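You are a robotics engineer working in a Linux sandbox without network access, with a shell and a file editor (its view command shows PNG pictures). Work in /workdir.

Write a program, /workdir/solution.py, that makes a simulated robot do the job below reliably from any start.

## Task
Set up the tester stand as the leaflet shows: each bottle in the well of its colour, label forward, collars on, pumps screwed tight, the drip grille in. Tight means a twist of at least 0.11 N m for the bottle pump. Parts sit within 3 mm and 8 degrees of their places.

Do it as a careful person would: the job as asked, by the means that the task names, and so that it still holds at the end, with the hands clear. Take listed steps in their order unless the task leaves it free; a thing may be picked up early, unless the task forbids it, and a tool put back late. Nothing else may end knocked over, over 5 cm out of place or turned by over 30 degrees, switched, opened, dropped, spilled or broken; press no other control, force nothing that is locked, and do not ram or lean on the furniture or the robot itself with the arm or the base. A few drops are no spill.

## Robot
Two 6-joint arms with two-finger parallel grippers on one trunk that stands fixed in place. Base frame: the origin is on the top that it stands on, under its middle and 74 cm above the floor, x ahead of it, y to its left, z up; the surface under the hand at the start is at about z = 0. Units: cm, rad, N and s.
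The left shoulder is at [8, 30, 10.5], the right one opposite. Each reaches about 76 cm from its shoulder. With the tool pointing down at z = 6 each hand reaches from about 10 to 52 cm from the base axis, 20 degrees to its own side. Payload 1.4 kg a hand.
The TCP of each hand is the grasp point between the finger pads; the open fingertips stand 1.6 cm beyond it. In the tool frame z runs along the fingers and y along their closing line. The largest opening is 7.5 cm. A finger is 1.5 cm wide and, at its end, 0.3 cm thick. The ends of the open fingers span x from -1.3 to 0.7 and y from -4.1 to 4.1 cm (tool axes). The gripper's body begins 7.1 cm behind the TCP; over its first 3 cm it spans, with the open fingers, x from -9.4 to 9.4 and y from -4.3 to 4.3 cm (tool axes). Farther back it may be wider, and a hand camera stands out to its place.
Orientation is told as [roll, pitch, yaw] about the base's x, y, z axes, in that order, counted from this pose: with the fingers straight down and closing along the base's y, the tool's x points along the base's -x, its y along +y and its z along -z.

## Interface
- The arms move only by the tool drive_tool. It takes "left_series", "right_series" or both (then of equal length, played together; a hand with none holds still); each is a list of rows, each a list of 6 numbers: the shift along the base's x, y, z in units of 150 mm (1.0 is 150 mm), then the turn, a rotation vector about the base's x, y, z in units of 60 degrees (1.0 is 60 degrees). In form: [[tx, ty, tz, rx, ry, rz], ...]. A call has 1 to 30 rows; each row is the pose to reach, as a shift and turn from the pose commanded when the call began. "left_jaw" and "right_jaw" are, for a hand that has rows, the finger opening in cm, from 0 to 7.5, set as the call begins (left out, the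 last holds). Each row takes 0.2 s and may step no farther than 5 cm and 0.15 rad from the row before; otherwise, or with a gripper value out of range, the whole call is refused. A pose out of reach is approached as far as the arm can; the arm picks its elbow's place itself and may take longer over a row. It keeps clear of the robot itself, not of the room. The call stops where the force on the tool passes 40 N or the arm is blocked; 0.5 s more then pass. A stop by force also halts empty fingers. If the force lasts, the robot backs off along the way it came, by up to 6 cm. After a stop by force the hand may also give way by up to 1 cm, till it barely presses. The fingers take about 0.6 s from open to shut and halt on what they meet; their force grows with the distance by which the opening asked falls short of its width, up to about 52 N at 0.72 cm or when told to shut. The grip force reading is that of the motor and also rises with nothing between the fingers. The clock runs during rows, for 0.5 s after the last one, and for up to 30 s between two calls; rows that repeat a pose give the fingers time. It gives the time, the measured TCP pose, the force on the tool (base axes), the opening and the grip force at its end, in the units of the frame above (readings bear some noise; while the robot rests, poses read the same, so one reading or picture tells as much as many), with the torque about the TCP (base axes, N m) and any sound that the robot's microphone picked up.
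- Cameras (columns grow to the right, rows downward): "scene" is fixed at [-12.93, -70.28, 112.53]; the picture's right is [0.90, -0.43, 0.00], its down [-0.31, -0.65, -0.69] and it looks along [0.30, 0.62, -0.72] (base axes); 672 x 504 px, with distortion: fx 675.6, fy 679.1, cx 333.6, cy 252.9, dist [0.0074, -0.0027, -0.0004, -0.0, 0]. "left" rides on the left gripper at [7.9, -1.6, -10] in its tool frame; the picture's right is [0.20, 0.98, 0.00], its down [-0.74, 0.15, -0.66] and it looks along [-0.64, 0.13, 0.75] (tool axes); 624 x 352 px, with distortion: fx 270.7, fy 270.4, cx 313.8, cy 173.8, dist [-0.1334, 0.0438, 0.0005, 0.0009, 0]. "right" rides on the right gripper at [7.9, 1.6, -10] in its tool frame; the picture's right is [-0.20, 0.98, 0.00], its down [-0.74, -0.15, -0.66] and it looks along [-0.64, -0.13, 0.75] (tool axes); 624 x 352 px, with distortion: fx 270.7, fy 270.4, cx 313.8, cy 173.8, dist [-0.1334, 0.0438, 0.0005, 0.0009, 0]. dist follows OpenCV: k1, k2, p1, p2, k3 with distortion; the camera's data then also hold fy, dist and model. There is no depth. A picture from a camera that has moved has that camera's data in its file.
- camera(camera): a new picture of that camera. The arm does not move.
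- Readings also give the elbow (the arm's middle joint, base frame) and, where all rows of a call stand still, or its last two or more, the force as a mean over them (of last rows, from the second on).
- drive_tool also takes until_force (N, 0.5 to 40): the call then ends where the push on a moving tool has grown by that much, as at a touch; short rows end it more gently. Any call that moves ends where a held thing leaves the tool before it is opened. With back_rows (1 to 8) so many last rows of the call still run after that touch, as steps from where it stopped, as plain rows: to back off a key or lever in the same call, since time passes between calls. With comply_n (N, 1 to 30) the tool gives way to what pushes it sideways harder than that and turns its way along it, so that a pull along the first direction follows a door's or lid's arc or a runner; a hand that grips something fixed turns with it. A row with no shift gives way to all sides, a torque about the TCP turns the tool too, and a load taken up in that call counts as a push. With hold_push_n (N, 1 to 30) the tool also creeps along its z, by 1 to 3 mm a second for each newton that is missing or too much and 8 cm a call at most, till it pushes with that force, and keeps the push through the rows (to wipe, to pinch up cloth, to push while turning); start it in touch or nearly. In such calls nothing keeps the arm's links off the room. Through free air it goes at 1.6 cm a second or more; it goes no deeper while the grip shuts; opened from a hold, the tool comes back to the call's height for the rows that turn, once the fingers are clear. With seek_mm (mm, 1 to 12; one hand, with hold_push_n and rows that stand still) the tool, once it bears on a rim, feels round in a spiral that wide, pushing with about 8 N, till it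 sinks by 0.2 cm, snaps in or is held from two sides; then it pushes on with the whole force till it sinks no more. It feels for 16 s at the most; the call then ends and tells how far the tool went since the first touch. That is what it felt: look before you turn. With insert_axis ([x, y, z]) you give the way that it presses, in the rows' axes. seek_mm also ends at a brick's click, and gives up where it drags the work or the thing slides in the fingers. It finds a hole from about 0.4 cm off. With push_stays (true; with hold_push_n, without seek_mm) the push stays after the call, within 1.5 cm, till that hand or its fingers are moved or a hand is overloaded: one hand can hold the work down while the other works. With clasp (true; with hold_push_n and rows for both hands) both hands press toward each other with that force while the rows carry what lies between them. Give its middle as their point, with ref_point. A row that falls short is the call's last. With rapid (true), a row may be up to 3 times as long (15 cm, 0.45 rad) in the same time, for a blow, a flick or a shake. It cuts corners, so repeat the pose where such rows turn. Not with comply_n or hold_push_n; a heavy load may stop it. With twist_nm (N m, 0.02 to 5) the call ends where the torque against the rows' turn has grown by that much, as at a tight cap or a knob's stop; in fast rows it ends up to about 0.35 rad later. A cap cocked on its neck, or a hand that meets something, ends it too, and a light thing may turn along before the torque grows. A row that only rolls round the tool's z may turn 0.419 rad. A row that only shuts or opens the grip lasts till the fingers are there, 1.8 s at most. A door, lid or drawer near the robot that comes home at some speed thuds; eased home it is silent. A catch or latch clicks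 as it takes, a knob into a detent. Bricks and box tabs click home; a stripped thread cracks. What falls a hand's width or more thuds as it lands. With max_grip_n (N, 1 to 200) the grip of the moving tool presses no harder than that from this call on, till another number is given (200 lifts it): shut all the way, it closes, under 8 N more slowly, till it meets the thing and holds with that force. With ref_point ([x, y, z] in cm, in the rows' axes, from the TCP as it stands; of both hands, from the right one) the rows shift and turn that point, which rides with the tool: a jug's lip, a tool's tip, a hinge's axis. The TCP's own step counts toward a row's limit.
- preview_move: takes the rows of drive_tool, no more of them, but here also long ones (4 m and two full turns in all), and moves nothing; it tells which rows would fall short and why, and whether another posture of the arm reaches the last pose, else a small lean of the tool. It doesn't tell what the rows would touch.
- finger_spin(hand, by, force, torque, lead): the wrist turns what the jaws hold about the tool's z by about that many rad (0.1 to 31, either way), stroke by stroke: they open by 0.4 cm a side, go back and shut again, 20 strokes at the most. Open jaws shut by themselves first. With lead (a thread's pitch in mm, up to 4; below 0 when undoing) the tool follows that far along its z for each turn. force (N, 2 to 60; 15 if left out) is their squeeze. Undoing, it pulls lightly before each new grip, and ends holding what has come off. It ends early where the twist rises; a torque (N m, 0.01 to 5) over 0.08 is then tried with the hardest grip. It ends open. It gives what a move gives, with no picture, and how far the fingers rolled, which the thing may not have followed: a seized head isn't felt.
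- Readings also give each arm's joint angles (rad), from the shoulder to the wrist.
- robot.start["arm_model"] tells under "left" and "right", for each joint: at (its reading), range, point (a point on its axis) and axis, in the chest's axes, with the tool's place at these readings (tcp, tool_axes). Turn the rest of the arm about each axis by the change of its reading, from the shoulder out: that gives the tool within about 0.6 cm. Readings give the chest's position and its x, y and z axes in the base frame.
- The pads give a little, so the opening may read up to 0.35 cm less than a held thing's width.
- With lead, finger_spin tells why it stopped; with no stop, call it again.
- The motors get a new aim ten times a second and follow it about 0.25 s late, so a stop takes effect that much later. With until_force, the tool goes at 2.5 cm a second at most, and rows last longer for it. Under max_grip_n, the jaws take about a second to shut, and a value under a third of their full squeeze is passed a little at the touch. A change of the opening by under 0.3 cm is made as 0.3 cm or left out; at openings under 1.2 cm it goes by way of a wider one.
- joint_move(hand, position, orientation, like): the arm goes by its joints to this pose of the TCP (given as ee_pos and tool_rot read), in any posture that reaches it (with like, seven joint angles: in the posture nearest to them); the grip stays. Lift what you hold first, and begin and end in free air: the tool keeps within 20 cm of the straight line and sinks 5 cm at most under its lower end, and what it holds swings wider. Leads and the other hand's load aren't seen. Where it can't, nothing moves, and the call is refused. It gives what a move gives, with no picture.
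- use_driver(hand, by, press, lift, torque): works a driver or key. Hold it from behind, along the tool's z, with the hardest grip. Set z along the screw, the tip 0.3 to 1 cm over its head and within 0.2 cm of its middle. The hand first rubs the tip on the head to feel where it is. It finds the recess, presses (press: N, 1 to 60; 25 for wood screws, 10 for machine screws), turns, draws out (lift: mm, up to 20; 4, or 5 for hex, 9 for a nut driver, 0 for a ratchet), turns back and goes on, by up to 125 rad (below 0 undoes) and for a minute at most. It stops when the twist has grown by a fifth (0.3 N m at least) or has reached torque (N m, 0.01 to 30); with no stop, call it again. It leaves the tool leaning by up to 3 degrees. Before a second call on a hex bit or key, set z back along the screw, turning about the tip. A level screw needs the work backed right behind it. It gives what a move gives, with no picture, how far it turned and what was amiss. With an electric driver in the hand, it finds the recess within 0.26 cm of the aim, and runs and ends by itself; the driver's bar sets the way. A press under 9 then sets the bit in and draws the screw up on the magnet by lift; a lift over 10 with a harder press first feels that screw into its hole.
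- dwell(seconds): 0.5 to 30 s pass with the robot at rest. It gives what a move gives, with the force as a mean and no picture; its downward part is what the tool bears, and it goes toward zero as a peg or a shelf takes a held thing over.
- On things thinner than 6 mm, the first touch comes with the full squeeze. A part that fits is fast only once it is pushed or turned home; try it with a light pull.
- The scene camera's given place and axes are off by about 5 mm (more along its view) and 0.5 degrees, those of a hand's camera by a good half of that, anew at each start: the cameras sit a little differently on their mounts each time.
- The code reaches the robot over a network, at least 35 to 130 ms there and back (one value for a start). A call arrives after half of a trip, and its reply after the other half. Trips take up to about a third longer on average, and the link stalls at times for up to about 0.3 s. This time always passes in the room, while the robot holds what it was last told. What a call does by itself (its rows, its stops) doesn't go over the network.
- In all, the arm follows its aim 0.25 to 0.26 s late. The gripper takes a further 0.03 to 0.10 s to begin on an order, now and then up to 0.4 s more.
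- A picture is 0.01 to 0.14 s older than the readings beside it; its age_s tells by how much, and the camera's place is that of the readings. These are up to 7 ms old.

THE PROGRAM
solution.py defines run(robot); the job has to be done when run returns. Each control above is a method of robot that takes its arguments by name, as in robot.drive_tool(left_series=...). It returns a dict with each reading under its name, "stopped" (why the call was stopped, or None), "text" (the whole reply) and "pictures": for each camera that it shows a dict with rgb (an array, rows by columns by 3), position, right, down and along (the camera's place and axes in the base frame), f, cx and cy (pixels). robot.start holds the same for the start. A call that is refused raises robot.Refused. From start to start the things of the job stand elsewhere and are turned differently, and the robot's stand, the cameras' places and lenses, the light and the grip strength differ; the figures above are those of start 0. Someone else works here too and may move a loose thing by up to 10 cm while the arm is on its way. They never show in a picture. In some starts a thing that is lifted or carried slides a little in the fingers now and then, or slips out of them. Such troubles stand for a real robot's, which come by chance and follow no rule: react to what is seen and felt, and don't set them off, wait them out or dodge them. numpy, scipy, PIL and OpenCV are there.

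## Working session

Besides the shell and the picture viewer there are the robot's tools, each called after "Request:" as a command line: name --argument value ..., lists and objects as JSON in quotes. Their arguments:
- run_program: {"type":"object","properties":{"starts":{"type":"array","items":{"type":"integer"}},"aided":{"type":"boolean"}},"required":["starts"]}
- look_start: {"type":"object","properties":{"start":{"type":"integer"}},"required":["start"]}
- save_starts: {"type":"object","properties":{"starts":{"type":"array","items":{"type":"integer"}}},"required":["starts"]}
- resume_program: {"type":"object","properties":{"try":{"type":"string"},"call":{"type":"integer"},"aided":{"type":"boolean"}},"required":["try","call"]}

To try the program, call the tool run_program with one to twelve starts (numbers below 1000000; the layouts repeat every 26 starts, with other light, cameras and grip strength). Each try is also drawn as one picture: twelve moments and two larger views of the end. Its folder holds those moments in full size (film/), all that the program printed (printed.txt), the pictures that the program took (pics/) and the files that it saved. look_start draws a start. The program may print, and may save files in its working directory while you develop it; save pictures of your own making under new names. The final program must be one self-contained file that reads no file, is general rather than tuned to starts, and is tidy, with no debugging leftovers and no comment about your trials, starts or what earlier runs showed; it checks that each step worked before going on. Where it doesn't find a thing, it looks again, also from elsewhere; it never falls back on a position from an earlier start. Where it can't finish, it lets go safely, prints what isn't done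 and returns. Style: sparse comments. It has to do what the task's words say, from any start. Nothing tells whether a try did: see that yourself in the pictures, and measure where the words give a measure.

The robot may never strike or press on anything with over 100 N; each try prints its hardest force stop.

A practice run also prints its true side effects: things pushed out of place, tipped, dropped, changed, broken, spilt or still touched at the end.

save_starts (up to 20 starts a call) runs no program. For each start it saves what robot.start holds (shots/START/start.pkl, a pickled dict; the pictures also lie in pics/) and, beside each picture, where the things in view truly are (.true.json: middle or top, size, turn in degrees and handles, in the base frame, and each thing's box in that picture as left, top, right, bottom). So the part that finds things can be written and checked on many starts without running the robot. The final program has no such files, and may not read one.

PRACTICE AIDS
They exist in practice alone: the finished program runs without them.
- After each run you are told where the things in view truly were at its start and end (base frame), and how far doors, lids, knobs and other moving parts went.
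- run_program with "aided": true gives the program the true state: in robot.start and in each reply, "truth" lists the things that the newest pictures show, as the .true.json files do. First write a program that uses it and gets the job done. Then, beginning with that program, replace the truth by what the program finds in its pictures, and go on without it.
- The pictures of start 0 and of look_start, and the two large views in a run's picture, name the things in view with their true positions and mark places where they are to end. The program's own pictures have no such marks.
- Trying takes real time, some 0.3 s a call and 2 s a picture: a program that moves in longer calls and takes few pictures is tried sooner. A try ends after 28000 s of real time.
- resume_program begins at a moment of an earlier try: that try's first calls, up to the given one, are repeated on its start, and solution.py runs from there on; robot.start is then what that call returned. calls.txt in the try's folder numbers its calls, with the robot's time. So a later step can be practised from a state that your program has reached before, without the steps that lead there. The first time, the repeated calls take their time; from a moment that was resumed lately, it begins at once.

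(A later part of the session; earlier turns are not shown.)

```bash
cd /workdir/dev; cat p0.py p1.py
```

```text
"""Sets up the tester stand: grille, bottles, collars and pumps, in the leaflet's order.

Lengths are in cm, angles in rad; a pose is a 4 x 4 matrix in the base frame.
"""
import contextlib
import itertools
import math
from collections import namedtuple
from functools import cached_property

import cv2
import numpy as np
from scipy import ndimage
from scipy.sparse.csgraph import dijkstra
from scipy.spatial.distance import cdist
from scipy.spatial.transform import Rotation

PI = math.pi
DEG = PI / 180
EX, EY, EZ = np.eye(3)
HANDS = ("left", "right")


# ---------------------------------------------------------------- geometry

def norm(v):
    return np.linalg.norm(v, axis=-1)


def unit(v):
    v = np.asarray(v, float)
    return v / np.maximum(norm(v), 1e-9)[..., None]


def wrap(angle):
    return (angle + PI) % (2 * PI) - PI


def rot(vector):
    return Rotation.from_rotvec(vector).as_matrix()


def rotvec(matrix):
    return Rotation.from_matrix(matrix[..., :3, :3]).as_rotvec()


def pose(position=(0, 0, 0), axes=np.eye(3)):
    position, axes = np.asarray(position, float), np.asarray(axes, float)
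    out = np.zeros(np.broadcast_shapes(position.shape[:-1], axes.shape[:-2]) + (4, 4))
    out[..., :3, :3], out[..., :3, 3], out[..., 3, 3] = axes, position, 1
    return out


def flat(x, y, yaw=0.0, z=0.0):
    return pose((x, y, z), rot(EZ * yaw))


def inv(t):
    back = np.swapaxes(t[..., :3, :3], -1, -2)
    return pose(-(back @ t[..., :3, 3:])[..., 0], back)


def carry(t, points):
    return np.asarray(points, float) @ np.swapaxes(t[..., :3, :3], -1, -2) + t[..., None, :3, 3]


def point(t, p):
    return t[..., :3, :3] @ np.asarray(p, float) + t[..., :3, 3]


def yaw_of(t):
    return math.atan2(t[1, 0], t[0, 0])


def angle_between(a, b):
    return np.arccos(np.clip(np.sum(unit(a) * unit(b), -1), -1, 1))


def axes_from(z, x):
    z = unit(z)
    y = unit(np.cross(z, x))
    return np.stack([np.cross(y, z), y, z + 0 * y], -1)


def shifted(t, shift):
    return pose(t[..., :3, 3] + shift, t[..., :3, :3])


def turned(t, vector, about):
    r = rot(vector)
    return pose(about - r @ np.asarray(about, float), r) @ t


def nudged(t, step):
    """The pose moved by step: a shift and a turn in its own axes."""
    return t @ pose(step[:3], rot(step[3:]))


def step_between(a, b):
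    d = inv(a) @ b
    return np.concatenate([d[..., :3, 3], rotvec(d)], -1)


def blend(a, b, shares):
    shares = np.asarray(shares, float)[:, None]
    turn = rotvec(b[:3, :3] @ a[:3, :3].T)
    return pose(a[:3, 3] + shares * (b[:3, 3] - a[:3, 3]), rot(shares * turn) @ a[:3, :3])


def grid(*axes):
    return np.stack(np.meshgrid(*axes, indexing="ij"), -1).reshape(-1, len(axes)).astype(float)


def circle(radius, z, count=24):
    a = np.arange(count) * 2 * PI / count
    return np.stack([radius * np.cos(a), radius * np.sin(a), z + 0 * a], -1)


# ---------------------------------------------------------------- kinematics

TOOL_DOWN = np.diag([-1.0, 1.0, -1.0])
FLANGE_TO_TOOL = pose((16.63, 0, -4.4), [[0, 0, 1], [0, 1, 0], [-1, 0, 0]])
UPPER_ARM, FOREARM, WRIST = 26.4, (24.5, 6.0), 7.4
BASES = {"left": np.array([6.0, 30.0, 10.5]), "right": np.array([6.0, -30.0, 10.5])}
LOWER = np.array([-2.58, -1.536, 0.035, -1.536, -1.536, -2.059])
UPPER = np.array([2.58, 2.059, 3.054, 1.536, 1.536, 2.059])


def joints_read(hand, angles):
    """Readings as (swing, shoulder, elbow, pitch, side, roll), the same senses for both arms."""
    side = 1 if hand == "right" else -1
    a = angles
    return np.array([side * a[0], a[1], a[3], a[4], side * (PI / 2 - a[5]), side * a[6]])


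def hinge(axis, angle, position=(0, 0, 0)):
    i, j = (axis + 1) % 3, (axis + 2) % 3
    out = np.zeros(np.shape(angle) + (4, 4))
    out[..., i, i] = out[..., j, j] = np.cos(angle)
    out[..., j, i], out[..., i, j] = np.sin(angle), -np.sin(angle)
    out[..., axis, axis] = out[..., 3, 3] = 1
    out[..., :3, 3] = position
    return out


def links(hand, q):
    """The poses of the six links and of the tool."""
    q = np.moveaxis(np.asarray(q, float), -1, 0)
    out = [hinge(2, q[0], BASES[hand])]
    for step in (hinge(1, q[1], (2, 0, 0)), hinge(1, q[2] - PI / 2, (0, 0, UPPER_ARM)),
                 hinge(1, q[3], (FOREARM[0], 0, FOREARM[1])), hinge(2, q[4], (WRIST, 0, 0)),
                 hinge(0, q[5]), FLANGE_TO_TOOL):
        out.append(out[-1] @ step)
    return out


def forward(hand, q):
    return links(hand, q)[-1]


def inverse(hand, tool, zeros=0.0):
    """Joint angles for tool poses, and how far they stay inside their ranges (below 0: out of reach)."""
    flange = tool @ inv(FLANGE_TO_TOOL)
    w = flange[..., :3, 3] - BASES[hand]
    swing = np.arctan2(w[..., 1], w[..., 0])
    r = (hinge(2, -swing) @ flange)[..., :3, :3]
    side = np.arcsin(np.clip(r[..., 1, 0], -1, 1))
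    pitch = np.arctan2(-r[..., 2, 0], r[..., 0, 0])
    roll = np.arctan2(-r[..., 1, 2], r[..., 1, 1])
    out = np.hypot(w[..., 0], w[..., 1]) - 2 - WRIST * np.cos(pitch)
    up = w[..., 2] + WRIST * np.sin(pitch)
    fore, crook = math.hypot(*FOREARM), math.atan2(FOREARM[1], FOREARM[0])
    cosine = (out ** 2 + up ** 2 - UPPER_ARM ** 2 - fore ** 2) / (2 * UPPER_ARM * fore)
    bend = np.arccos(np.clip(cosine, -1, 1))
    shoulder = np.arctan2(out, up) - np.arctan2(fore * np.sin(bend), UPPER_ARM + fore * np.cos(bend))
    elbow = bend + crook
    q = np.stack([swing, shoulder, elbow, pitch - shoulder - elbow + PI / 2, side, roll], -1)
    return q, np.minimum(slack(q - zeros), 0.3 * (bend - 0.08) - np.maximum(cosine - 1, 0))


def slack(q):
    return np.minimum(q - LOWER, UPPER - q).min(-1)


def jacobian(hand, q):
    """The tool's step in its own axes for a small turn of each joint."""
    frames = links(hand, q)
    tool = frames[-1]
    axes = np.array([f[:3, i] for f, i in zip(frames, (2, 1, 1, 1, 2, 0))])
    levers = tool[:3, 3] - np.array([f[:3, 3] for f in frames[:6]])
    return np.vstack([(np.cross(axes, levers) @ tool[:3, :3]).T, (axes @ tool[:3, :3]).T])


# ---------------------------------------------------------------- pictures

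# hue and its spread in degrees, least saturation, least brightness
PAINTS = {"purple": (44, 17, 0.13, 0.05), "pink": (10, 16, 0.13, 0.4), "orange": (-61, 12, 0.42, 0.3),
          "yellow": (-82, 9, 0.36, 0.35), "green": (-128, 18, 0.26, 0.2), "blue": (150, 18, 0.22, 0.2)}
COLOURS = ("blue", "orange", "green", "pink")


def ramp(x, width):
    return np.clip(0.5 + x / width, 0, 1)


def sample(image, uv, outside=0.0):
    uv = np.asarray(uv, np.float32)
    flat_uv = uv.reshape(-1, 2)
    count = len(flat_uv)
    padded = np.zeros((count // 1024 + 1, 1024, 2), np.float32)
    padded.reshape(-1, 2)[:count] = flat_uv
    out = cv2.remap(image, padded, None, cv2.INTER_LINEAR, borderValue=(outside,) * 3)
    return out.reshape((-1,) + image.shape[2:])[:count].reshape(uv.shape[:-1] + image.shape[2:])


class Picture:
    """A camera picture, balanced so that the table is a grey of brightness 1."""

    def __init__(self, data, camera="scene", cast=None):
        self.raw, self.camera = np.asarray(data["rgb"]), camera
        u, _, v = np.linalg.svd(np.array([data["right"], data["down"], data["along"]], float).T)
        self.given = pose(data["position"], u @ v)
        self.pose, self.q, self.width, self.tool = self.given, np.zeros(6), 0.0, None
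        self.focal = np.array([data["f"], data.get("fy", data["f"])], float)
        self.centre = np.array([data["cx"], data["cy"]], float) - 0.5
        self.dist = np.array(data.get("dist", np.zeros(5)), float)
        self.hidden = np.zeros(self.raw.shape[:2], np.float32)
        self.cast, self.masks = cast, {}

    def lens(self, local):
        depth = np.maximum(local[..., 2], 0.5)
        x, y = np.clip(local[..., 0] / depth, -3, 3), np.clip(local[..., 1] / depth, -3, 3)
        k1, k2, p1, p2, k3 = self.dist
        r = x * x + y * y
        g = 1 + r * (k1 + r * (k2 + r * k3))
        uv = np.stack([x * g + 2 * p1 * x * y + p2 * (r + 2 * x * x),
                       y * g + p1 * (r + 2 * y * y) + 2 * p2 * x * y], -1) * self.focal + self.centre
        return np.where(local[..., 2:] > 0.5, uv, -1e3)

    def project(self, points):
        return self.lens((np.asarray(points, float) - self.pose[:3, 3]) @ self.pose[:3, :3])

    def rays(self, uv):
        (fx, fy), (cx, cy) = self.focal, self.centre
        xy = cv2.undistortPoints(np.asarray(uv, float).reshape(-1, 1, 2),
                                 np.array([[fx, 0, cx], [0, fy, cy], [0, 0, 1]]), self.dist)[:, 0]
        return unit(np.c_[xy, np.ones(len(xy))] @ self.pose[:3, :3].T)

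    def on_level(self, uv, z):
        rays = self.rays(uv)
        return self.pose[:3, 3] + rays * ((z - self.pose[2, 3]) / np.minimum(rays[:, 2], -1e-3))[:, None]

    def scale(self, points):
        """Pixels to a centimetre there."""
        way = points - self.pose[:3, 3]
        return self.focal[0] / norm(way) / np.maximum(unit(way) @ self.pose[:3, 2], 0.6) ** 0.8

    def shows(self, uv):
        return sample(self.hidden, uv, 1.0) < 0.01

    def hide(self, points, margin, mask=None):
        local, mask = carry(inv(self.pose), points), self.hidden if mask is None else mask
        local = local[local[:, 2] > np.maximum(0.6, 0.45 * norm(local[:, :2]))]
        if len(local) >= 3:
            hull = cv2.convexHull(self.lens(local).round().astype(np.int32))
            cv2.fillConvexPoly(mask, hull, 1.0)
            cv2.polylines(mask, [hull], True, 1.0, 2 * margin + 1)

    def hide_balls(self, balls, margin):
        for ball in balls:
            across = axes_from(ball[:3] - self.pose[:3, 3], EX + 0.3 * EY)
            if angle_between(across[:, 2], self.pose[:3, 2]) < 1.2:
                self.hide(ball[:3] + circle(1.08 * ball[3], 0, 8) @ across.T, margin)

    @cached_property
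    def white(self):
        soft = cv2.blur(self.raw, (5, 5)).astype(np.float32)
        uv = self.project(grid(np.arange(8, 56, 1.0), np.arange(-50, 50, 1.0), [0]))
        for pixels in (sample(soft, uv[self.shows(uv)]), soft[::4, ::4].reshape(-1, 3)):
            cast = np.array([1.02, 1.0, 0.94]) if self.cast is None else self.cast
            level = pixels / cast + 1
            grey = pixels[(level.max(1) < 1.17 * level.min(1)) & (pixels[:, 1] > 75)]
            if len(grey) > 100:
                return np.median(grey, 0) if self.cast is None else np.median(grey[:, 1]) * cast
        return 135 * cast

    @cached_property
    def rgb(self):
        return cv2.GaussianBlur((self.raw / self.white).astype(np.float32), (0, 0), 0.6)

    @cached_property
    def light(self):
        return self.rgb.mean(2)

    def tint(self, haze):
        """Hue and saturation; more haze leaves dark pixels less of their colour."""
        log = np.log(cv2.GaussianBlur(self.rgb, (0, 0), 0.5) + haze)
        a, b = log[..., 0] - log[..., 1], log[..., 2] - log[..., 1]
        return np.arctan2(b, a) / DEG, np.hypot(a, b)

    @cached_property
    def chroma(self):
        return self.tint(0.046)

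    def mask(self, paint):
        """How surely each pixel has this paint, from 0 to 1."""
        if paint not in self.masks:
            self.masks[paint] = self.classify(paint).astype(np.float32)
        return self.masks[paint]

    def classify(self, paint):
        hue, saturation = self.tint(0.012) if paint.startswith("any") else self.chroma
        if paint.split()[-1] in PAINTS:
            middle, spread, least, dimmest = PAINTS[paint.split()[-1]]
            off = np.abs((hue - middle + 180) % 360 - 180)
            pure = ramp(spread - off, 8) * ramp(saturation - least, 0.6 * least)
            if paint.startswith("any"):
                return 0.5 * pure + 0.5 * ramp(spread + 6 - off, 12) * ramp(saturation - 0.45 * least - 0.008 / (self.light + 0.01), 0.4 * least)
            return pure * ramp(self.rgb.max(2) - dimmest, 0.5 * dimmest)
        if paint == "tag":
            return np.max([self.mask(c) for c in COLOURS], 0) * ramp(self.light - 0.5, 0.2)
        if paint == "black":
            return ramp(0.5 - self.light, 0.3) * ramp(0.22 - saturation, 0.14)
        if paint == "ink":
            return np.maximum(-1.5 * np.log(self.light + 0.05) - 0.25, 0) * ramp(0.25 - saturation, 0.14)
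        if paint == "dark":
            return ramp(0.6 - self.light, 0.7)
        if paint in ("shade", "shine"):
            return np.log(self.light + 0.05) * (1.5 if paint == "shine" else -1.1)
        if paint in ("white", "pale"):
            size = 9 if self.camera == "scene" else 21
            floor = cv2.morphologyEx(self.light, cv2.MORPH_OPEN, np.ones((size, size)))
            if paint == "pale":
                return ramp(self.light / (floor + 0.01) - 1.1, 0.16) * ramp(self.light - 0.55, 0.3) * ramp(0.16 - saturation, 0.1)
            return ramp(self.light - floor - 0.13, 0.2) * ramp(self.light - 0.9, 0.3) * ramp(0.16 - saturation, 0.1)
        if paint == "grey":
            return ramp(0.8 - self.light, 0.3) * ramp(self.light - 0.35, 0.15) * ramp(0.17 - saturation, 0.1)
        if paint == "table":
            return ramp(0.3 - np.abs(self.light - 1.02), 0.1) * ramp(0.11 - saturation, 0.04)
        raise KeyError(paint)


# ---------------------------------------------------------------- fitting shapes to pictures

class Covers:
    """Solids that hide what lies behind them."""

    def __init__(self, solids):
        self.back = inv(np.array([s.frame for s in solids]).reshape(-1, 4, 4))
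        self.half = np.array([s.half - 0.1 * s.radius * (EX + EY) + 0.15 for s in solids]).reshape(-1, 1, 3)

    def block(self, eye, points):
        start = carry(self.back, [eye])
        way = carry(self.back, points - 0.45 * unit(points - eye)) - start + 1e-9
        a, b = (-self.half - start) / way, (self.half - start) / way
        enter, leave = np.minimum(a, b).max(2), np.maximum(a, b).min(2)
        return ((enter < leave) & (enter < 1) & (leave > 0)).any(0)


class Edges:
    """Points on a shape's edges as one camera sees them, with the paint on their inner side."""

    def __init__(self, picture, view):
        self.picture, self.view = picture, view
        self.eye = inv(view)[:3, 3]
        self.parts = []

    def pixels(self, points):
        return self.picture.lens(np.asarray(points, float) @ self.view[:3, :3].T + self.view[:3, 3])

    def hull(self, cloud):
        cloud = np.asarray(cloud, float)
        local = carry(self.view, cloud)
        xy = local[:, :2] / np.maximum(local[:, 2:], 0.5)
        return cloud[cv2.convexHull((300 * xy).astype(np.float32), returnPoints=False)[:, 0]]

    def within(self, corners, uv, margin=0.0):
        ends = self.pixels(corners)
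        along = unit(np.roll(ends, -1, 0) - ends)
        offset = uv[:, None] - ends
        depth = along[:, 0] * offset[..., 1] - along[:, 1] * offset[..., 0]
        return (depth >= -margin).all(1)

    def outline(self, cloud, paint, spacing=0.4, behind=(), inside=(), hole=False, keep=None, weight=1.0):
        """The outline of a convex piece, where the pieces in behind don't cover it."""
        corners = self.hull(cloud)
        sides = np.roll(corners, -1, 0) - corners
        ends = np.cumsum(norm(sides))
        at = np.arange(0.5 * spacing, ends[-1], spacing)
        k = np.searchsorted(ends, at)
        along = unit(sides[k])
        points = corners[k] + sides[k] - along * (ends[k] - at)[:, None]
        uv = self.pixels(points)
        tangent = unit(self.pixels(points + 0.05 * along) - uv)
        normals = np.c_[tangent[:, 1], -tangent[:, 0]] * (-1 if hole else 1)
        good = np.ones(len(points), bool) if keep is None else keep(points)
        for other in behind:
            good &= ~self.within(self.hull(other), uv, 1.0)
        for other in inside:
            good &= self.within(self.hull(other), uv)
        self.parts.append((paint, points[good], normals[good], weight))

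    def line(self, start, end, inner, paint, spacing=0.4, weight=1.0):
        """A straight edge; inner is any point on its painted side."""
        start, end = np.asarray(start, float), np.asarray(end, float)
        count = max(1, round(norm(end - start) / spacing))
        points = start + (end - start) * ((np.arange(count) + 0.5) / count)[:, None]
        uv = self.pixels(points)
        tangent = unit(self.pixels(points + 0.05 * unit(end - start)) - uv)
        normals = np.c_[tangent[:, 1], -tangent[:, 0]]
        side = np.sign(np.sum(normals * (uv - self.pixels(points + 0.05 * unit(inner - points))), 1))
        self.parts.append((paint, points, normals * side[:, None], weight))

    def rectangles(self, centres, x, y, paint):
        """Level rectangles with half sizes x and y."""
        marks = np.r_[grid([-x, x], [-0.6 * y, 0, 0.6 * y], [0]), grid([0], [-y, y], [0])]
        outward = np.tile(np.r_[np.repeat([-EX, EX], 3, 0), [-EY, EY]], (len(centres), 1))
        points = (centres[:, None] + marks).reshape(-1, 3)
        uv = self.pixels(points)
        tangent = unit(self.pixels(points + 0.05 * np.cross(outward, EZ)) - uv)
        normals = np.c_[tangent[:, 1], -tangent[:, 0]]
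        normals *= np.sign(np.sum(normals * (self.pixels(points + 0.05 * outward) - uv), 1))[:, None]
        for ends in (False, True):
            pick = (outward[:, 1] != 0) == ends
            self.parts.append((paint, points[pick], normals[pick], 2.0 if ends else 0.5))

    def include(self, draw, place, weight, visible):
        """The edges of another shape that stands at that place, as far as visible(eye, points) lets them through."""
        other = Edges(self.picture, self.view @ place)
        draw(other)
        for paint, points, normals, own in other.parts:
            good = visible(self.eye, carry(place, points))
            self.parts.append((paint, carry(place, points)[good], normals[good], own * weight))

    def search(self, reach, covers=None):
        """Looks across each edge for where it is in the picture: points, normals, pixels, weights."""
        t = np.arange(-reach - 2, reach + 2.01, 0.5)
        found, self.expected, self.total = [], 0.0, 0.0
        for paint, points, normals, weight in self.parts:
            self.total += weight * len(points)
            uv = self.pixels(points)
            good = self.picture.shows(uv + 2 * normals) & self.picture.shows(uv - 2 * normals)
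            if covers and good.any():
                good &= ~covers.block(self.picture.pose[:3, 3], carry(self.picture.pose @ self.view, points))
            if not good.any():
                continue
            points, normals, uv = points[good], normals[good], uv[good]
            self.expected += weight * len(points)
            line = uv[:, None] + normals[:, None] * t[:, None]
            rgb, member = sample(self.picture.rgb, line), sample(self.picture.mask(paint), line)
            clear = self.picture.shows(line)
            slope = norm(rgb[:, 2:] - rgb[:, :-2])
            change = np.clip(member[:, :-8] - member[:, 8:], 0, 1) * (clear[:, :-8] & clear[:, 8:])
            peak = (slope[:, 3:-3] >= slope[:, 2:-4]) & (slope[:, 3:-3] >= slope[:, 4:-2])
            score = peak * change * np.sqrt(slope[:, 3:-3]) * np.exp(-0.5 * (t[4:-4] / reach) ** 2)
            k, row = score.argmax(1), np.arange(len(uv))
            before, top, after = slope[row, k + 2], slope[row, k + 3], slope[row, k + 4]
            fine = 0.25 * (after - before) / np.maximum(2 * top - before - after, 1e-6)
            sure = np.clip(2.5 * change[row, k] - 0.25, 0, 1) * np.clip(top / 0.05, 0, 1) * peak[row, k]
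            found.append((points, normals, uv + normals * (t[k + 4] + np.clip(fine, -0.5, 0.5))[:, None],
                          sure * weight))
        return [np.concatenate(column) for column in zip(*found)]


def displaced(t, d):
    """The pose shifted, and turned about its own origin, in the base's axes."""
    return pose(t[:3, 3] + d[:3], rot(d[3:]) @ t[:3, :3])


def displacement(a, b):
    turn = rotvec(b[..., :3, :3] @ np.swapaxes(a[..., :3, :3], -1, -2))
    return np.concatenate([b[..., :3, 3] - a[..., :3, 3], turn], -1)


class Fit:
    """A shape's pose, drawn to its edges in the pictures and held back by a prior."""

    def __init__(self, draw, start, pictures, spread, reaches, prior=None, covers=None):
        spread = np.asarray(spread, float)
        stiffness = np.linalg.inv(np.diag(spread ** 2) if spread.ndim == 1 else spread)
        prior = start if prior is None else prior
        self.pose = start
        for reach in reaches:
            matches, self.expected, total = [], 0.0, 0.0
            for picture in pictures:
                edges = Edges(picture, inv(picture.pose) @ self.pose)
                draw(edges)
                found = edges.search(reach, covers)
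                self.expected, total = self.expected + edges.expected, total + edges.total
                if found:
                    matches.append((picture, *found))
            for _ in range(3):
                self.information, pull, self.support = np.zeros((6, 6)), np.zeros(6), 0.0
                for picture, points, normals, targets, weights in matches:
                    lever = points @ self.pose[:3, :3].T
                    uv = picture.project(lever + self.pose[:3, 3] + 0.01 * np.eye(4)[:, None, 1:])
                    miss = np.sum((uv[0] - targets) * normals, 1)
                    slope = np.sum((uv[1:] - uv[0]) * normals, 2).T / 0.01
                    rows = np.c_[slope, np.cross(lever, slope)]
                    grain = np.maximum(0.9, 0.065 * picture.scale(lever + self.pose[:3, 3]))
                    scale = np.maximum(0.9 * grain, reach / 3)
                    trust = weights / (1 + (miss / scale) ** 2) / scale ** 2
                    self.information += rows.T @ (rows * trust[:, None])
                    pull += rows.T @ (trust * miss)
                    self.support += np.sum(weights * np.exp(-0.5 * (miss / grain) ** 2))
                off = displacement(prior, self.pose)
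                self.pose = displaced(self.pose, -np.linalg.solve(self.information + stiffness, pull + stiffness @ off))
        self.quality, self.share = self.support / max(self.expected, 1.0), self.expected / max(total, 1.0)
        self.covariance = np.linalg.inv(self.information + stiffness)
        self.strain = math.sqrt(off @ stiffness @ off)
```

```bash
cd /workdir/dev; cat p5.py p6.py
```

```text
# ---------------------------------------------------------------- spotting things in a picture

AREA = np.array([(-35, -95), (90, 95)])
PHASES, ACROSS = np.arange(-0.4, 0.5, 0.2), [[-1.3], [0], [1.3]]


def fit_thing(thing, picture, starts, spread, reach, covers=None, prior=None):
    """The best fit from several starts; reach is how far off, in cm, the nearest start may be."""
    def fit(start, pixels):
        return Fit(thing.draw, start, [picture], spread, pixels, start if prior is None else prior, covers)

    def merit(fit):
        return fit.support * math.sqrt(fit.quality) * thing.odds(fit.pose) - 0.5 * fit.strain ** 2

    first = float(np.clip(round(reach * picture.scale(starts[0][:3, 3])), 2, min(24, thing.FINEST)))
    rough = [r for r in (first, round(first / 2), round(first / 4)) if r > 3] + [min(first, 3)]
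    best = max((fit(start, rough) for start in starts), key=merit)
    if prior is None and best.quality > 0.25:
        best = max([best] + [fit(other, rough[-3:]) for other in thing.variants(best.pose)], key=merit)
    best = fit(best.pose, (2, 2))
    if isinstance(thing, Grille):
        shift = count_slots(picture, best.pose, covers) or 0
        best.pose = best.pose @ pose(shift * (prior is None or abs(shift) < 3) * EX)
    return best


def blobs(picture, paint, free, z, areas):
    """Patches of a paint whose size would be within areas (square cm) at the height z: their middle pixels."""
    mask = ((picture.mask(paint) > 0.5) & free).astype(np.uint8)
    found = []
    for contour in cv2.findContours(cv2.morphologyEx(mask, cv2.MORPH_CLOSE, np.ones((3, 3))), cv2.RETR_EXTERNAL, cv2.CHAIN_APPROX_SIMPLE)[0]:
        moments = cv2.moments(cv2.convexHull(contour))
        if moments["m00"] >= 6:
            uv = np.array([moments["m10"], moments["m01"]]) / moments["m00"]
            area = moments["m00"] / picture.scale(picture.on_level(uv, z)[0]) ** 2
            if areas[0] < area < areas[1]:
                found.append((area, uv))
    return [uv for _, uv in sorted(found, key=lambda item: -item[0])]


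def guess_stands(picture):
    """The stand's likeliest places, by its purple top and its row of tags."""
    xs, ys, offsets = np.arange(-5, 80, 0.5), np.arange(-70, 70, 0.5), np.arange(-19, 19.1, 0.5)
    uv = picture.project(grid(xs, ys, [Stand.TOP])).reshape(len(xs), len(ys), 2)
    purple, tags = sample(picture.mask("purple"), uv), sample(picture.mask("tag"), uv)
    top = np.where(picture.shows(uv), np.maximum(purple, tags) - 0.4, 0).astype(np.float32)
    found = []
    for yaw in np.arange(-177, 0, 3) * DEG:
        x, y = (grid(offsets, offsets) @ rot(EZ * yaw)[:2, :2]).T.reshape(2, len(offsets), -1)
        inside = (np.abs(x) < Stand.LENGTH) & (np.abs(y) < Stand.DEPTH)
        tag = inside & (np.abs(x % 8.2 - 4.1) < 2.3) & (np.abs(y - Stand.TAGS[0, 1]) < 0.5)
        score = cv2.filter2D(top, -1, 1.0 * inside) + cv2.filter2D(tags, -1, 6.0 * tag - 0.7 * inside)
        i, j = np.unravel_index(score.argmax(), score.shape)
        found.append((score[i, j], flat(xs[i], ys[j], yaw)))
    return [place for _, place in sorted(found, key=lambda item: -item[0])[:3]]


def guess_bottles(picture, free, colour, floors):
    """Patches of the colour, each as a bottle that stands and as one that lies or leans."""
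    turn, slope, level = grid(np.arange(24) * PI / 12, np.array([-15, 0, 15, 35, 55]) * DEG, [0, Stand.TOP]).T
    axes = rot(np.outer(turn, EZ)) @ rot(np.outer(PI / 2 - slope, EX))
    inner = np.r_[grid([-1.6, 1.6], [-1.2, 1.2], [0.4, 2, 5, 8.3]), grid([0], [0], [9.5, 10.2, 11, 11])]
    paint = cv2.morphologyEx(picture.mask("any " + colour), cv2.MORPH_CLOSE, np.ones((5, 5)))
    for uv in blobs(picture, colour, free, 5.5, (4, 90)):
        yield [flat(*picture.on_level(uv, z)[0, :2], yaw) for z in (5, 3, 7.5) for yaw in np.arange(3) * PI / 3], Bottle.SPREAD
        middles = picture.on_level(np.tile(uv, (len(turn), 1)), 2 + 4 * np.abs(np.sin(slope)) + level)
        places = pose(middles, axes) @ pose(-4.8 * EZ)
        scores = sample(paint, picture.project(carry(places, inner))).mean(1) - 0.15 * np.abs(slope) - 0.02 * level
        yield [places[k] @ flat(0, 0, yaw) for k in np.argsort(-scores)[:7] for yaw in (0, PI / 2)], (2, 2, 1.2, 0.2, 0.2, 0.2)


def guess_collars(picture, free, colour, floors):
    for uv in blobs(picture, "yellow", free, 0.5, (0.6, 30)):
        yield [pose(spot + shift - 0.6 * EZ) for spot in floors(picture, uv, 0.6)
               for shift in np.r_[[0 * EX], circle(1.3, 0, 4)]], Collar.SPREAD


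def pump_attitudes(turns, slopes, rolls):
    """A pump's axes when its tube points that way and rises by slope, its spout rolled from straight down."""
    turn, slope, roll = grid(turns, slopes, rolls).T
    return rot(np.outer(turn, EZ)) @ rot(np.outer(-PI / 2 - slope, EY)) @ rot(np.outer(roll + PI, EZ))


def from_above(picture, step, z):
    """A grid over the table, and its pixels."""
    xs, ys = (np.arange(*ends, step) for ends in AREA.T)
    return xs, ys, picture.project(grid(xs, ys, [z])).reshape(len(xs), len(ys), 2)


def guess_pumps(picture, free, colour, floors):
    """Black lumps of a pump head's size, each with the attitudes that best explain a white tube, and standing on its head."""
    xs, ys, uv = from_above(picture, 0.4, 1.6)
    black = sample(cv2.morphologyEx(picture.mask("black"), cv2.MORPH_CLOSE, np.ones((3, 3))) * free, uv)
    lumps = cv2.GaussianBlur(black, (0, 0), 2.4) - 0.9 * cv2.GaussianBlur(black, (0, 0), 7)
    i, j = np.nonzero((lumps >= cv2.dilate(lumps, np.ones((7, 7)))) & (lumps > 0.2))
    slopes = np.array([3.5, -22, -10, 18, 33]) * DEG
    axes = pump_attitudes(np.arange(72) * 5 * DEG, slopes, [0])
    level, tube = np.arange(len(axes)) % len(slopes) == 0, np.outer(np.linspace(2.6, 8.8, 12), -EZ)
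    white = cv2.dilate(picture.mask("white"), np.ones((3, 3))) * free
    for k in np.argsort(-lumps[i, j])[:14]:
        starts = []
        for middle in floors(picture, uv[i[k], j[k]], 1.6):
            across = axes_from(middle - picture.pose[:3, 3], EX + 0.3 * EY)
            middles = middle + np.r_[[0 * EX], circle(0.5, 0, 6), circle(1, 0, 8)] @ across.T
            scores = sample(white, picture.project(carry(pose(middles[:, None], axes), tube))).mean(-1)
            scores -= 0.12 * norm(middles - middle)[:, None]
            if scores.max() > 0.2 or lumps[i[k], j[k]] > 0.4:
                best = [np.unravel_index((scores - 9 * skip).argmax(), scores.shape) for skip in (~level, level)]
                starts += [pose(middles[m], axes[n]) @ flat(0, 0, roll, -2.0) for m, n in best for roll in (-1.35, 1.35)]
        if starts:
            yield starts, Pump.SPREAD
        if lumps[i[k], j[k]] > 0.3 and picture.scale(middle) > 7:
            yield [pose(spot + 2.05 * EZ, rot(PI * EX)) for spot in floors(picture, uv[i[k], j[k]], 2.2)], Collar.SPREAD[:5] + (0.14,)


def slot_contrast(picture, places, slots, rows):
    """For each place, slot and group of rows, how much darker the slot is than the bars beside it; nan out of view."""
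    uv = picture.project(carry(places, grid(np.r_[slots - 0.5, slots[-1] + 0.5, slots], np.ravel(rows), [Grille.TOP])))
    shade = np.where(picture.shows(uv), sample(picture.mask("shade"), uv), np.nan)
    bars, gaps = np.split(shade.reshape(len(places), -1, *np.shape(rows)).mean(3), [len(slots) + 1], 1)
    return gaps - np.maximum(bars[:, 1:], bars[:, :-1])


def best_run(gains, reach):
    """The row of gains, and the shift along it, at which a grille's slots gain most."""
    sums = np.lib.stride_tricks.sliding_window_view(np.nan_to_num(gains), len(Grille.SLOTS), axis=1).sum(2)
    row, shift = np.unravel_index((sums - 0.003 * np.abs(np.arange(-reach, reach + 1))).argmax(), sums.shape)
    return row, shift - reach


def strip_contrast(picture, place, slots):
    """For each slot, how much the bars on both sides of it differ in tone from the ground beside the grille."""
    bars = np.r_[slots - 0.5, slots[-1] + 0.5]
    uv = picture.project(carry(place, grid(bars, np.r_[-3.4:-2.7:0.3, -0.8:0.9:0.8, 2.8:3.5:0.3], [Grille.TOP])))
    tones = np.where(picture.shows(uv)[:, None], np.log(sample(picture.rgb, uv) + 0.05), np.nan).reshape(len(bars), 3, 3, 3).mean(2)
    apart = np.fmin(norm(tones[:, 1] - tones[:, 0]), norm(tones[:, 1] - tones[:, 2]))
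    return np.minimum(apart[1:], apart[:-1])


def count_slots(picture, place, covers):
    """How many slots farther on the grille truly lies, or None where neither of its ends is plain to see."""
    slots, eye = np.arange(-36.0, 37), point(inv(place), picture.pose[:3, 3])
    contrast, apart = slot_contrast(picture, place[None], slots, [np.linspace(-1, 1, 7)])[0, :, 0], strip_contrast(picture, place, slots)
    covered = covers.block(picture.pose[:3, 3], carry(place, grid(slots, [0], [Grille.TOP])))
    contrast[covered] = apart[covered] = np.nan
    shares = np.clip(contrast / ndimage.maximum_filter1d(np.maximum(np.nan_to_num(contrast), 0.08), 5), 0, 1)
    beyond = (slots * (slots - eye[0]) > 0) * np.nan_to_num(apart)
    shares = np.maximum(shares, np.where(np.abs(slots) < 17, beyond / np.maximum(ndimage.maximum_filter1d(beyond, 5), 0.7), 0))
    shift = best_run(np.minimum(shares[None, 3:-3], 0.7) - 0.35, 20)[1]
    for side in (-1, 1):
        last = 36 + shift + 13 * side
        inner, outer = last - side * np.arange(3), last + side * np.arange(1, 3)
        pitch = norm(np.diff(picture.project(carry(place, grid(slots[last] + (-0.5, 0.5), [0], [Grille.TOP]))), axis=0))
        striped = contrast[inner].min() > 0.13 and contrast[outer].max() < 0.25 * contrast[inner].min() and not beyond[outer].min() > 0.5
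        toned = beyond[inner].min() > 0.4 and apart[outer].max() < 0.4 * beyond[inner].min() and contrast[outer].max() < 0.08
        if (striped and pitch > 3.8) or (toned and pitch > 2.8):
            return shift
    return None


def best_striped(picture, place, steps, rows, lengthwise):
    """Of the places that these steps lead to, the one at which a grille's slots match the picture best."""
    places = place @ pose(steps[:, :3] + Grille.TOP * EZ, rot(steps[:, 3:])) @ pose(-Grille.TOP * EZ)
    gains = np.sqrt(np.clip(slot_contrast(picture, places, np.arange(-13.0 - lengthwise, 14 + lengthwise), rows), 0, 0.5)).mean(2) - 0.2
    k, shift = best_run(gains - 0.004 * norm(steps * (1, 1, 1, 15, 15, 15))[:, None], lengthwise)
    return places[k] @ pose(shift * EX)


def align_grille(picture, place, sideways=0.3, turn=0.025, lengthwise=0, depth=1.2):
    def in_plane(side, angle):
        return grid(PHASES, np.arange(-side, side + 0.01, 0.15 + 0.15 * (side > 0.5)), [0], [0], [0], np.linspace(-angle, angle, 7))

    place = best_striped(picture, place, in_plane(sideways, turn), ACROSS, lengthwise)
    toward = unit(point(inv(place), picture.pose[:3, 3]) * (0, 1, 1) - Grille.TOP * EZ)
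    along, nearer, pitch = grid(PHASES, np.arange(-depth, depth + 0.01, 0.15), np.arange(-0.047 * depth, 0.05 * depth, 0.007)).T
    steps = np.c_[np.outer(along, EX) + np.outer(nearer, toward), np.outer(pitch, np.cross(EX, toward))]
    place = best_striped(picture, place, steps, [[-0.5, 0.5]], lengthwise)
    return best_striped(picture, place, in_plane(0.3, 0.025), ACROSS, lengthwise)


def grille_on_edge(picture, place):
    """The pose in which a grille on its long edge gives the stripes that seem to lie level at that place."""
    side = -np.sign(point(inv(place), picture.pose[:3, 3])[1])
    middle = picture.on_level(picture.project(point(place, Grille.TOP * EZ)), place[2, 3] + 1.8)[0]
    place = pose(middle, place[:3, :3] @ rot(side * PI / 2 * EX)) @ pose(-Grille.TOP * EZ)
    for shift, turn, count in ((1.6, 0.6, 25), (0.6, 0.06, 9), (0.3, 0.02, 5)):
        steps = grid(PHASES, [0], np.linspace(-shift, shift, 7), [0], np.linspace(-turn, turn, count), [0])
        place = best_striped(picture, place, steps, ACROSS, 15)
    return place


def guess_grilles(picture, free, colour, floors):
    """Stretches that are striped at the pitch of a grille's slots, each as a grille that lies level and as one that may not."""
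    offsets, turns = grid(*[np.arange(-11.5, 12) / 4] * 2), np.arange(36) * PI / 36
    waves = (np.exp(2j * PI * offsets @ [np.cos(turns), np.sin(turns)]) * (norm(offsets) < 3)[:, None]).astype(np.complex64)
    found = []
    for level in (0.0, Stand.TOP - 0.3):
        xs, ys, uv = from_above(picture, 0.25, level + Grille.TOP)
        shade, valid = sample(picture.mask("shade"), uv), sample(free.astype(np.float32), uv) > 0.99
        ripple = np.clip(shade - cv2.GaussianBlur(shade, (0, 0), 2), -0.12, 0.12) * cv2.erode(valid.astype(np.uint8), np.ones((5, 5)))
        windows = np.lib.stride_tricks.sliding_window_view(ripple, (24, 24))[::6, ::6]
        i, j = np.nonzero(valid[12::6, 12::6][:windows.shape[0], :windows.shape[1]])
        strength = np.abs(windows[i, j].reshape(-1, 576) @ waves)
        found += [(strength[k].max(), flat(xs[6 * i[k] + 12], ys[6 * j[k] + 12], turns[strength[k].argmax()], level))
                  for k in (np.argsort(-strength.max(1))[:30] if len(i) else ()) if strength[k].max() > 2.5]
    taken = []
    for _, place in sorted(found, key=lambda item: -item[0]):
        middle = point(place, Grille.TOP * EZ)
        fitting = any(abs(spot[2] - middle[2]) < 1 for spot in floors(picture, picture.project(middle), Grille.TOP))
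        if fitting and len(taken) < 3 and all(norm(middle - other) > 14 or middle[2] != other[2] for other in taken):
            taken.append(middle)
            lying = align_grille(picture, place, 1.8, 0.1, 15)
            yield [lying], Grille.SPREAD
            if len(taken) == 1:
                yield [grille_on_edge(picture, place)], Grille.SPREAD
            if len(taken) == 1 and picture.scale(middle) > 7:
                yield [align_grille(picture, lying, 0.6, 0.05, 4, 3.3)], (0.4, 0.4, 0.6, 0.15, 0.15, 0.05)


GUESSES = {Bottle: guess_bottles, Collar: guess_collars, Pump: guess_pumps, Grille: guess_grilles}


def label_evidence(picture, bottle, covers):
    """Above 0 where the picture shows the label on the side where it should be, below 0 on the other side."""
    evidence = 0.0
    for side in (-1, 1):
        marks = carry(bottle.pose, grid(np.linspace(-1.3, 1.3, 5), [1.8 * side], np.linspace(4.2, 7.7, 6)))
        facing = side * bottle.pose[:3, 1] @ unit(picture.pose[:3, 3] - marks.mean(0))
        uv = picture.project(marks)
        top = picture.project(carry(bottle.pose, grid([-1.4, 0, 1.4], [1.6 * side], [8.7])))
        seen = picture.shows(uv) & ~covers.block(picture.pose[:3, 3], marks)
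        if facing > 0.2 and seen.mean() > 0.6 and picture.shows(top).any():
            hue = (PAINTS[bottle.colour][0]) * DEG
            angle, saturation = picture.chroma
            tint = (saturation * np.cos(angle * DEG - hue)).astype(np.float32)
            share = np.median(sample(tint, uv[seen])) / max(sample(tint, top[picture.shows(top)]).max(), 0.1)
            evidence += side * np.clip(share - 0.42, -0.3, 0.3) * min(facing, 0.6) * min(picture.scale(marks[0]), 12)
    return evidence


def spout_turn(picture, place, others):
    """By how much the spout points otherwise than thought, going by where it stands out black from the head."""
    edges, turns = Edges(picture, inv(picture.pose) @ place), np.arange(-90, 90) * 2 * DEG
    uv = edges.pixels(carry(hinge(2, turns), grid(np.linspace(1.5, 2.8, 6), [-0.3, 0, 0.3], [3.45, 4.0]))).reshape(-1, 2)
    mask = picture.hidden.copy()
    picture.hide(carry(place, np.r_[Pump.HEAD, Pump.CAP]), 2, mask)
    for other in others:
        picture.hide(carry(other.pose, np.r_[Pump.SPOUT, Pump.HEAD, Pump.CAP]), 3, mask)
    scores = ((sample(picture.mask("black"), uv) - 0.5) * (sample(mask, uv, 1.0) < 0.01)).reshape(len(turns), -1).mean(1)
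    near = np.abs(turns) < 0.35
    if scores[near].max() < -0.05 or (scores[near].max() < 0.5 * scores.max() and scores[len(turns) // 2] < -0.1):
        near = np.abs(wrap(turns - turns[scores.argmax()])) < 0.35
    weights = np.maximum(scores - 0.6 * scores[near].max(), 0) * near
    return float(np.angle(weights @ np.exp(1j * turns))) if scores[near].max() > 0.2 or not near[len(turns) // 2] else 0.0


# ---------------------------------------------------------------- the robot in its room

def posture_pool(hand, count=2500):
    """Postures spread over the space above the table, with the tool between straight down and level."""
    random = np.random.default_rng(1)
    swing, out, z, turn = (random.uniform(*ends, 12 * count) for ends in ((-2.4, 2.4), (12, 62), (14, 36), (-2.1, 2.1)))
    swing *= np.where(np.arange(len(swing)) % 2, 1.0, 0.6)
    lean = np.c_[random.normal(0, 0.35, len(z)), -random.uniform(-0.45, 1.15, len(z)), 0 * z]
    tools = hinge(2, swing, BASES[hand] * (1, 1, 0)) @ pose(np.c_[out, 0 * z, z], rot(lean) @ leaning(turn, 0 * z))
    q, margin = inverse(hand, tools)
    return q[margin > 0.14][:count]


def has_flats(thing, grip):
    """Whether the pads lie on flat sides of the thing, not on a round part."""
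    return isinstance(thing, Grille) or (isinstance(thing, Bottle) and point(inv(grip), PADS)[2] < Bottle.SHOULDER)


def squeezed(thing, grip):
    """The thing's pose in the tool's frame once the pads have centred it and squared it up."""
    closing = grip[1, :3] * (1, 1, isinstance(thing, Grille))
    closing = closing * (np.abs(closing) == np.abs(closing).max()) if has_flats(thing, grip) else closing
    grip = turned(grip, np.cross(grip[:3, :3] @ unit(closing), EY), PADS)
    return shifted(grip, -(grip @ thing.SOLIDS[0].frame)[1, 3] * EY)


def in_grip(thing, tool, grip, slide):
    """How a held thing may lie otherwise than thought: it slides along the pads, swings between them, spins."""
    place = tool @ grip
    arm = place[:3, 3] - point(tool, PADS)
    skew = 0.008 + 0.08 * slide * isinstance(thing, Pump)
    sizes = np.array([slide, 0.05, slide, skew, 0.25 * slide, skew])
    spin = 0 if has_flats(thing, grip) or isinstance(thing, Collar) else 0.03 + 0.2 * slide
    ways = [np.r_[axis, 0, 0, 0] for axis in tool[:3, :3].T] + [np.r_[np.cross(axis, arm), axis] for axis in tool[:3, :3].T]
    ways = np.c_[np.array(ways).T * sizes, np.r_[0, 0, 0, spin * place[:3, 2]]]
    return ways @ ways.T


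class Rig:
    """The arms and cameras, and what is known of the things round them."""

    def __init__(self, robot):
        self.robot, self.calibration = robot, Calibration({})
        self.arms = {hand: Arm(robot, hand, self.calibration) for hand in HANDS}
        self.pools = {hand: posture_pool(hand) for hand in HANDS}
        self.stand, self.fixtures, self.things = None, [], []
        for camera, data in robot.start["pictures"].items():
            mount = Picture(data).given
            self.calibration.given[camera] = inv(self.arms[camera].shown) @ mount if camera in HANDS else mount

    def other(self, arm):
        return self.arms["right" if arm.hand == "left" else "left"]

    def standing(self, *without):
        held = [arm.load for arm in self.arms.values()]
        return [t for t in [self.stand] + self.fixtures + self.things if t and t not in held and t not in without]

    def seated(self, kind):
        return [thing for thing in self.things if isinstance(thing, kind) and thing.seated]

    def loose(self, *without):
        return [thing for thing in self.standing(self.stand, *self.fixtures, *without) if not thing.seated]

    def gaps(self, thing, places, others):
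        """How far the thing would be from the others at each place."""
        points = carry(places, thing.skin)
        return Room(None, others, []).gaps(np.concatenate([points, 0 * points[..., :1]], -1))

    def room(self, arm, *without, alone=False):
        other = self.other(arm)
        balls = [MAST, np.array([(*BASES[other.hand][:2], z, 7.5) for z in (3, 11)])]
        if not alone:
            balls.append(arm_balls(other.hand, other.q, other.balls()[::2] + (0, 0, 0, 1.2)))
        all_bottles_known = sum(isinstance(thing, Bottle) and thing.merit > 1 for thing in self.things) == len(COLOURS)
        return Room(arm.hand, self.standing(*without), balls, 0.0 if all_bottles_known or alone else 10.3)

    def covers(self, *without):
        held = [s for arm in self.arms.values() if arm.load and arm.load not in without for s in arm.load.solids(arm.tool @ arm.grip)]
        return Covers([s for thing in self.standing(*without) if thing.sure for s in thing.solids()] + held)

    def develop(self, camera, data):
        picture, arm = Picture(data, camera), self.arms.get(camera)
        if arm:
            reading, _ = inverse(camera, picture.given @ inv(self.calibration.given[camera]))
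            arm.reading = reading if np.abs(reading - arm.reading).max() < 0.02 else arm.reading
            picture.q, picture.width, picture.pose = arm.reading, arm.width, self.calibration.mount(camera)
            for cloud in finger_clouds(arm.width):
                picture.hide(cloud, 3)
            picture.hidden[296:] = picture.hidden[282:, 170:450] = 1
        picture.pose = self.calibration.camera(camera, picture.q)
        picture.hide_balls(MAST, 1)
        for each in self.arms.values():
            picture.hide(corners(block(5, 5, 0, 11, 5, flat(*BASES[each.hand][:2]))), 1)
            balls = arm_balls(each.hand, each.q, gripper_balls(each.hand, each.width)[-24:])
            picture.hide_balls(balls[:8] if each is arm else balls, 2)
            if each is not arm:
                for cloud in finger_clouds(each.width):
                    picture.hide(carry(each.tool, cloud), 4)
        return picture

    def offset_of(self, bottle, picture, spread):
        """How far off its place a seated bottle's neck seems in the picture, going by its neighbours and the collars too."""
        parts = [(part, self.covers(part)) for part in self.standing()
                 if part.seated and isinstance(part, (Bottle, Collar)) and picture.shows(picture.project(carry(part.pose, part.skin))).any()]
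        neck = bottle.pose @ pose(10.5 * EZ)

        def draw(edges):
            for part, covers in parts:
                edges.include(part.draw, inv(neck) @ part.pose, 1.0 if part is bottle else 0.4,
                              lambda eye, points: ~covers.block(point(neck, eye), carry(neck, points)))

        best = None
        for start in shifted(neck, np.outer([0, 1, -1], 1.2 * spread * EZ)):
            fit = Fit(draw, start, [picture], np.repeat([spread, 0.005], 3), (9, 5, 3, 2, 2), neck)
            best = fit if best is None or fit.support > 1.05 * best.support else best
            if best.quality > 0.7:
                break
        return (best.pose - neck)[:3, 3] * (best.quality > 0.35 and best.support > 12)

    def look(self, camera, bottle=None):
        """A new picture; where it shows the stand, or that seated bottle, it tells where the camera and its hand truly are."""
        picture, arm = self.develop(camera, self.robot.camera(camera=camera)["pictures"][camera]), self.arms.get(camera)
        placed = self.stand and self.calibration.see_stand(picture, self.stand.draw, self.covers(self.stand))
        if placed:
            shift, self.stand.pose = self.calibration.stand() @ inv(self.stand.pose), self.calibration.stand()
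            for thing in self.standing(self.stand):
                thing.pose = shift @ thing.pose
        if arm:
            reckoned = picture.pose[:3, 3]
            picture.pose = picture.pose if placed else arm.error @ picture.pose
            if bottle:
                drift = picture.pose[:3, 3] - self.offset_of(bottle, picture, 0.15 if placed else 0.35) - reckoned
                picture.pose = pose(reckoned + unit(drift) * min(norm(drift), 0.8), picture.pose[:3, :3])
            picture.tool = picture.pose @ inv(self.calibration.mount(camera))
            arm.error = picture.tool @ inv(forward(camera, arm.q))
        return picture

    def see_load(self, arm, picture):
        """Finds how the held thing lies in the hand, where it may have slid or swung; tells whether it was seen there."""
        thing, tool, covers = arm.load, picture.tool, self.covers(arm.load)
        thing.pose = tool @ arm.grip

        def fit(grip, slide, reaches):
            return Fit(thing.draw, tool @ grip, [picture], in_grip(thing, tool, grip, slide), np.minimum(reaches, thing.FINEST), covers=covers)

        def worth(fit):
            """A pump that is tilted toward the camera looks much like one that is tilted away."""
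            return fit.support - 50 * isinstance(thing, Pump) * angle_between(fit.pose[:3, 2], (tool @ arm.seized)[:3, 2])

        best, starts = fit(arm.seized, 0.07, (4, 3, 2, 2)), [arm.seized]
        if best.quality < 0.85 * arm.sharp:
            swing, down = min(0.45, 3 / norm(thing.skin).max()), -tool[2, :3] * (1, 0, 1)
            starts = [shifted(turned(arm.seized, swing * share * EY, PADS), slide * down)
                      for share, slide in grid([-1, -0.5, 0, 0.5, 1], [0, 0.7, 1.5][:2 + isinstance(thing, Bottle)])]
            if isinstance(thing, Grille):
                starts = [squeezed(thing, inv(tool) @ align_grille(picture, tool @ start)) for start in starts[::2]]
        other = max((fit(start, 0.35, (12, 7, 4, 3, 2)) for start in starts), key=worth)
        moved = worth(other) > 1.1 * best.support + 2 and other.quality > 0.4
        if moved:
            best, grip = other, inv(tool) @ other.pose
            arm.seized = grip if isinstance(thing, Pump) else squeezed(thing, grip)
        seen = best.quality > 0.3 and best.support > 8
        if seen and moved and isinstance(thing, Grille):
            shift = pose((count_slots(picture, best.pose, covers) or 0) * EX)
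            if abs(shift[0, 3]) < 3:
                best.pose, arm.seized = best.pose @ shift, arm.seized @ shift
        if seen:
            arm.grip, arm.sharp = inv(tool) @ best.pose, best.quality if moved else max(best.quality, 0.9 * arm.sharp)
        thing.pose = tool @ arm.grip
        return seen

    def go(self, arm, goal, jaw=None, upright=None):
        """Takes the arm to a posture, clear of everything, with the other arm out of the way."""
        self.park(self.other(arm))
        self.steer(arm, goal, jaw, upright)

    def steer(self, arm, goal, jaw=None, upright=None):
        balls = arm.balls() if jaw is None or abs(jaw - arm.width) < 1 else np.r_[finger_balls(jaw)[::2], arm.balls()]
        way = route(self.room(arm), arm.q, goal, balls, self.pools[arm.hand], 5 if arm.load else 13, upright)
        if way is None:
            raise HemmedIn(arm)
        arm.error, arm.parked = np.eye(4), False
        arm.glide(way, jaw=jaw)

    def resting(self, arm, swing):
        outward = hinge(2, swing * np.sign(BASES[arm.hand][1]), BASES[arm.hand] * (1, 1, 0))
        return arm.solve(outward @ pose((25, 0, 21), leaning([0], [0.3])[0]))[0]

    def park(self, arm):
        if not arm.parked:
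            postures = np.array([self.resting(arm, swing) for swing in (0.8, 1.2, 0.4, 1.6)])
            self.steer(arm, postures[self.room(arm).clearance(postures, arm.balls()).round(1).argmax()])
            arm.parked = True
```

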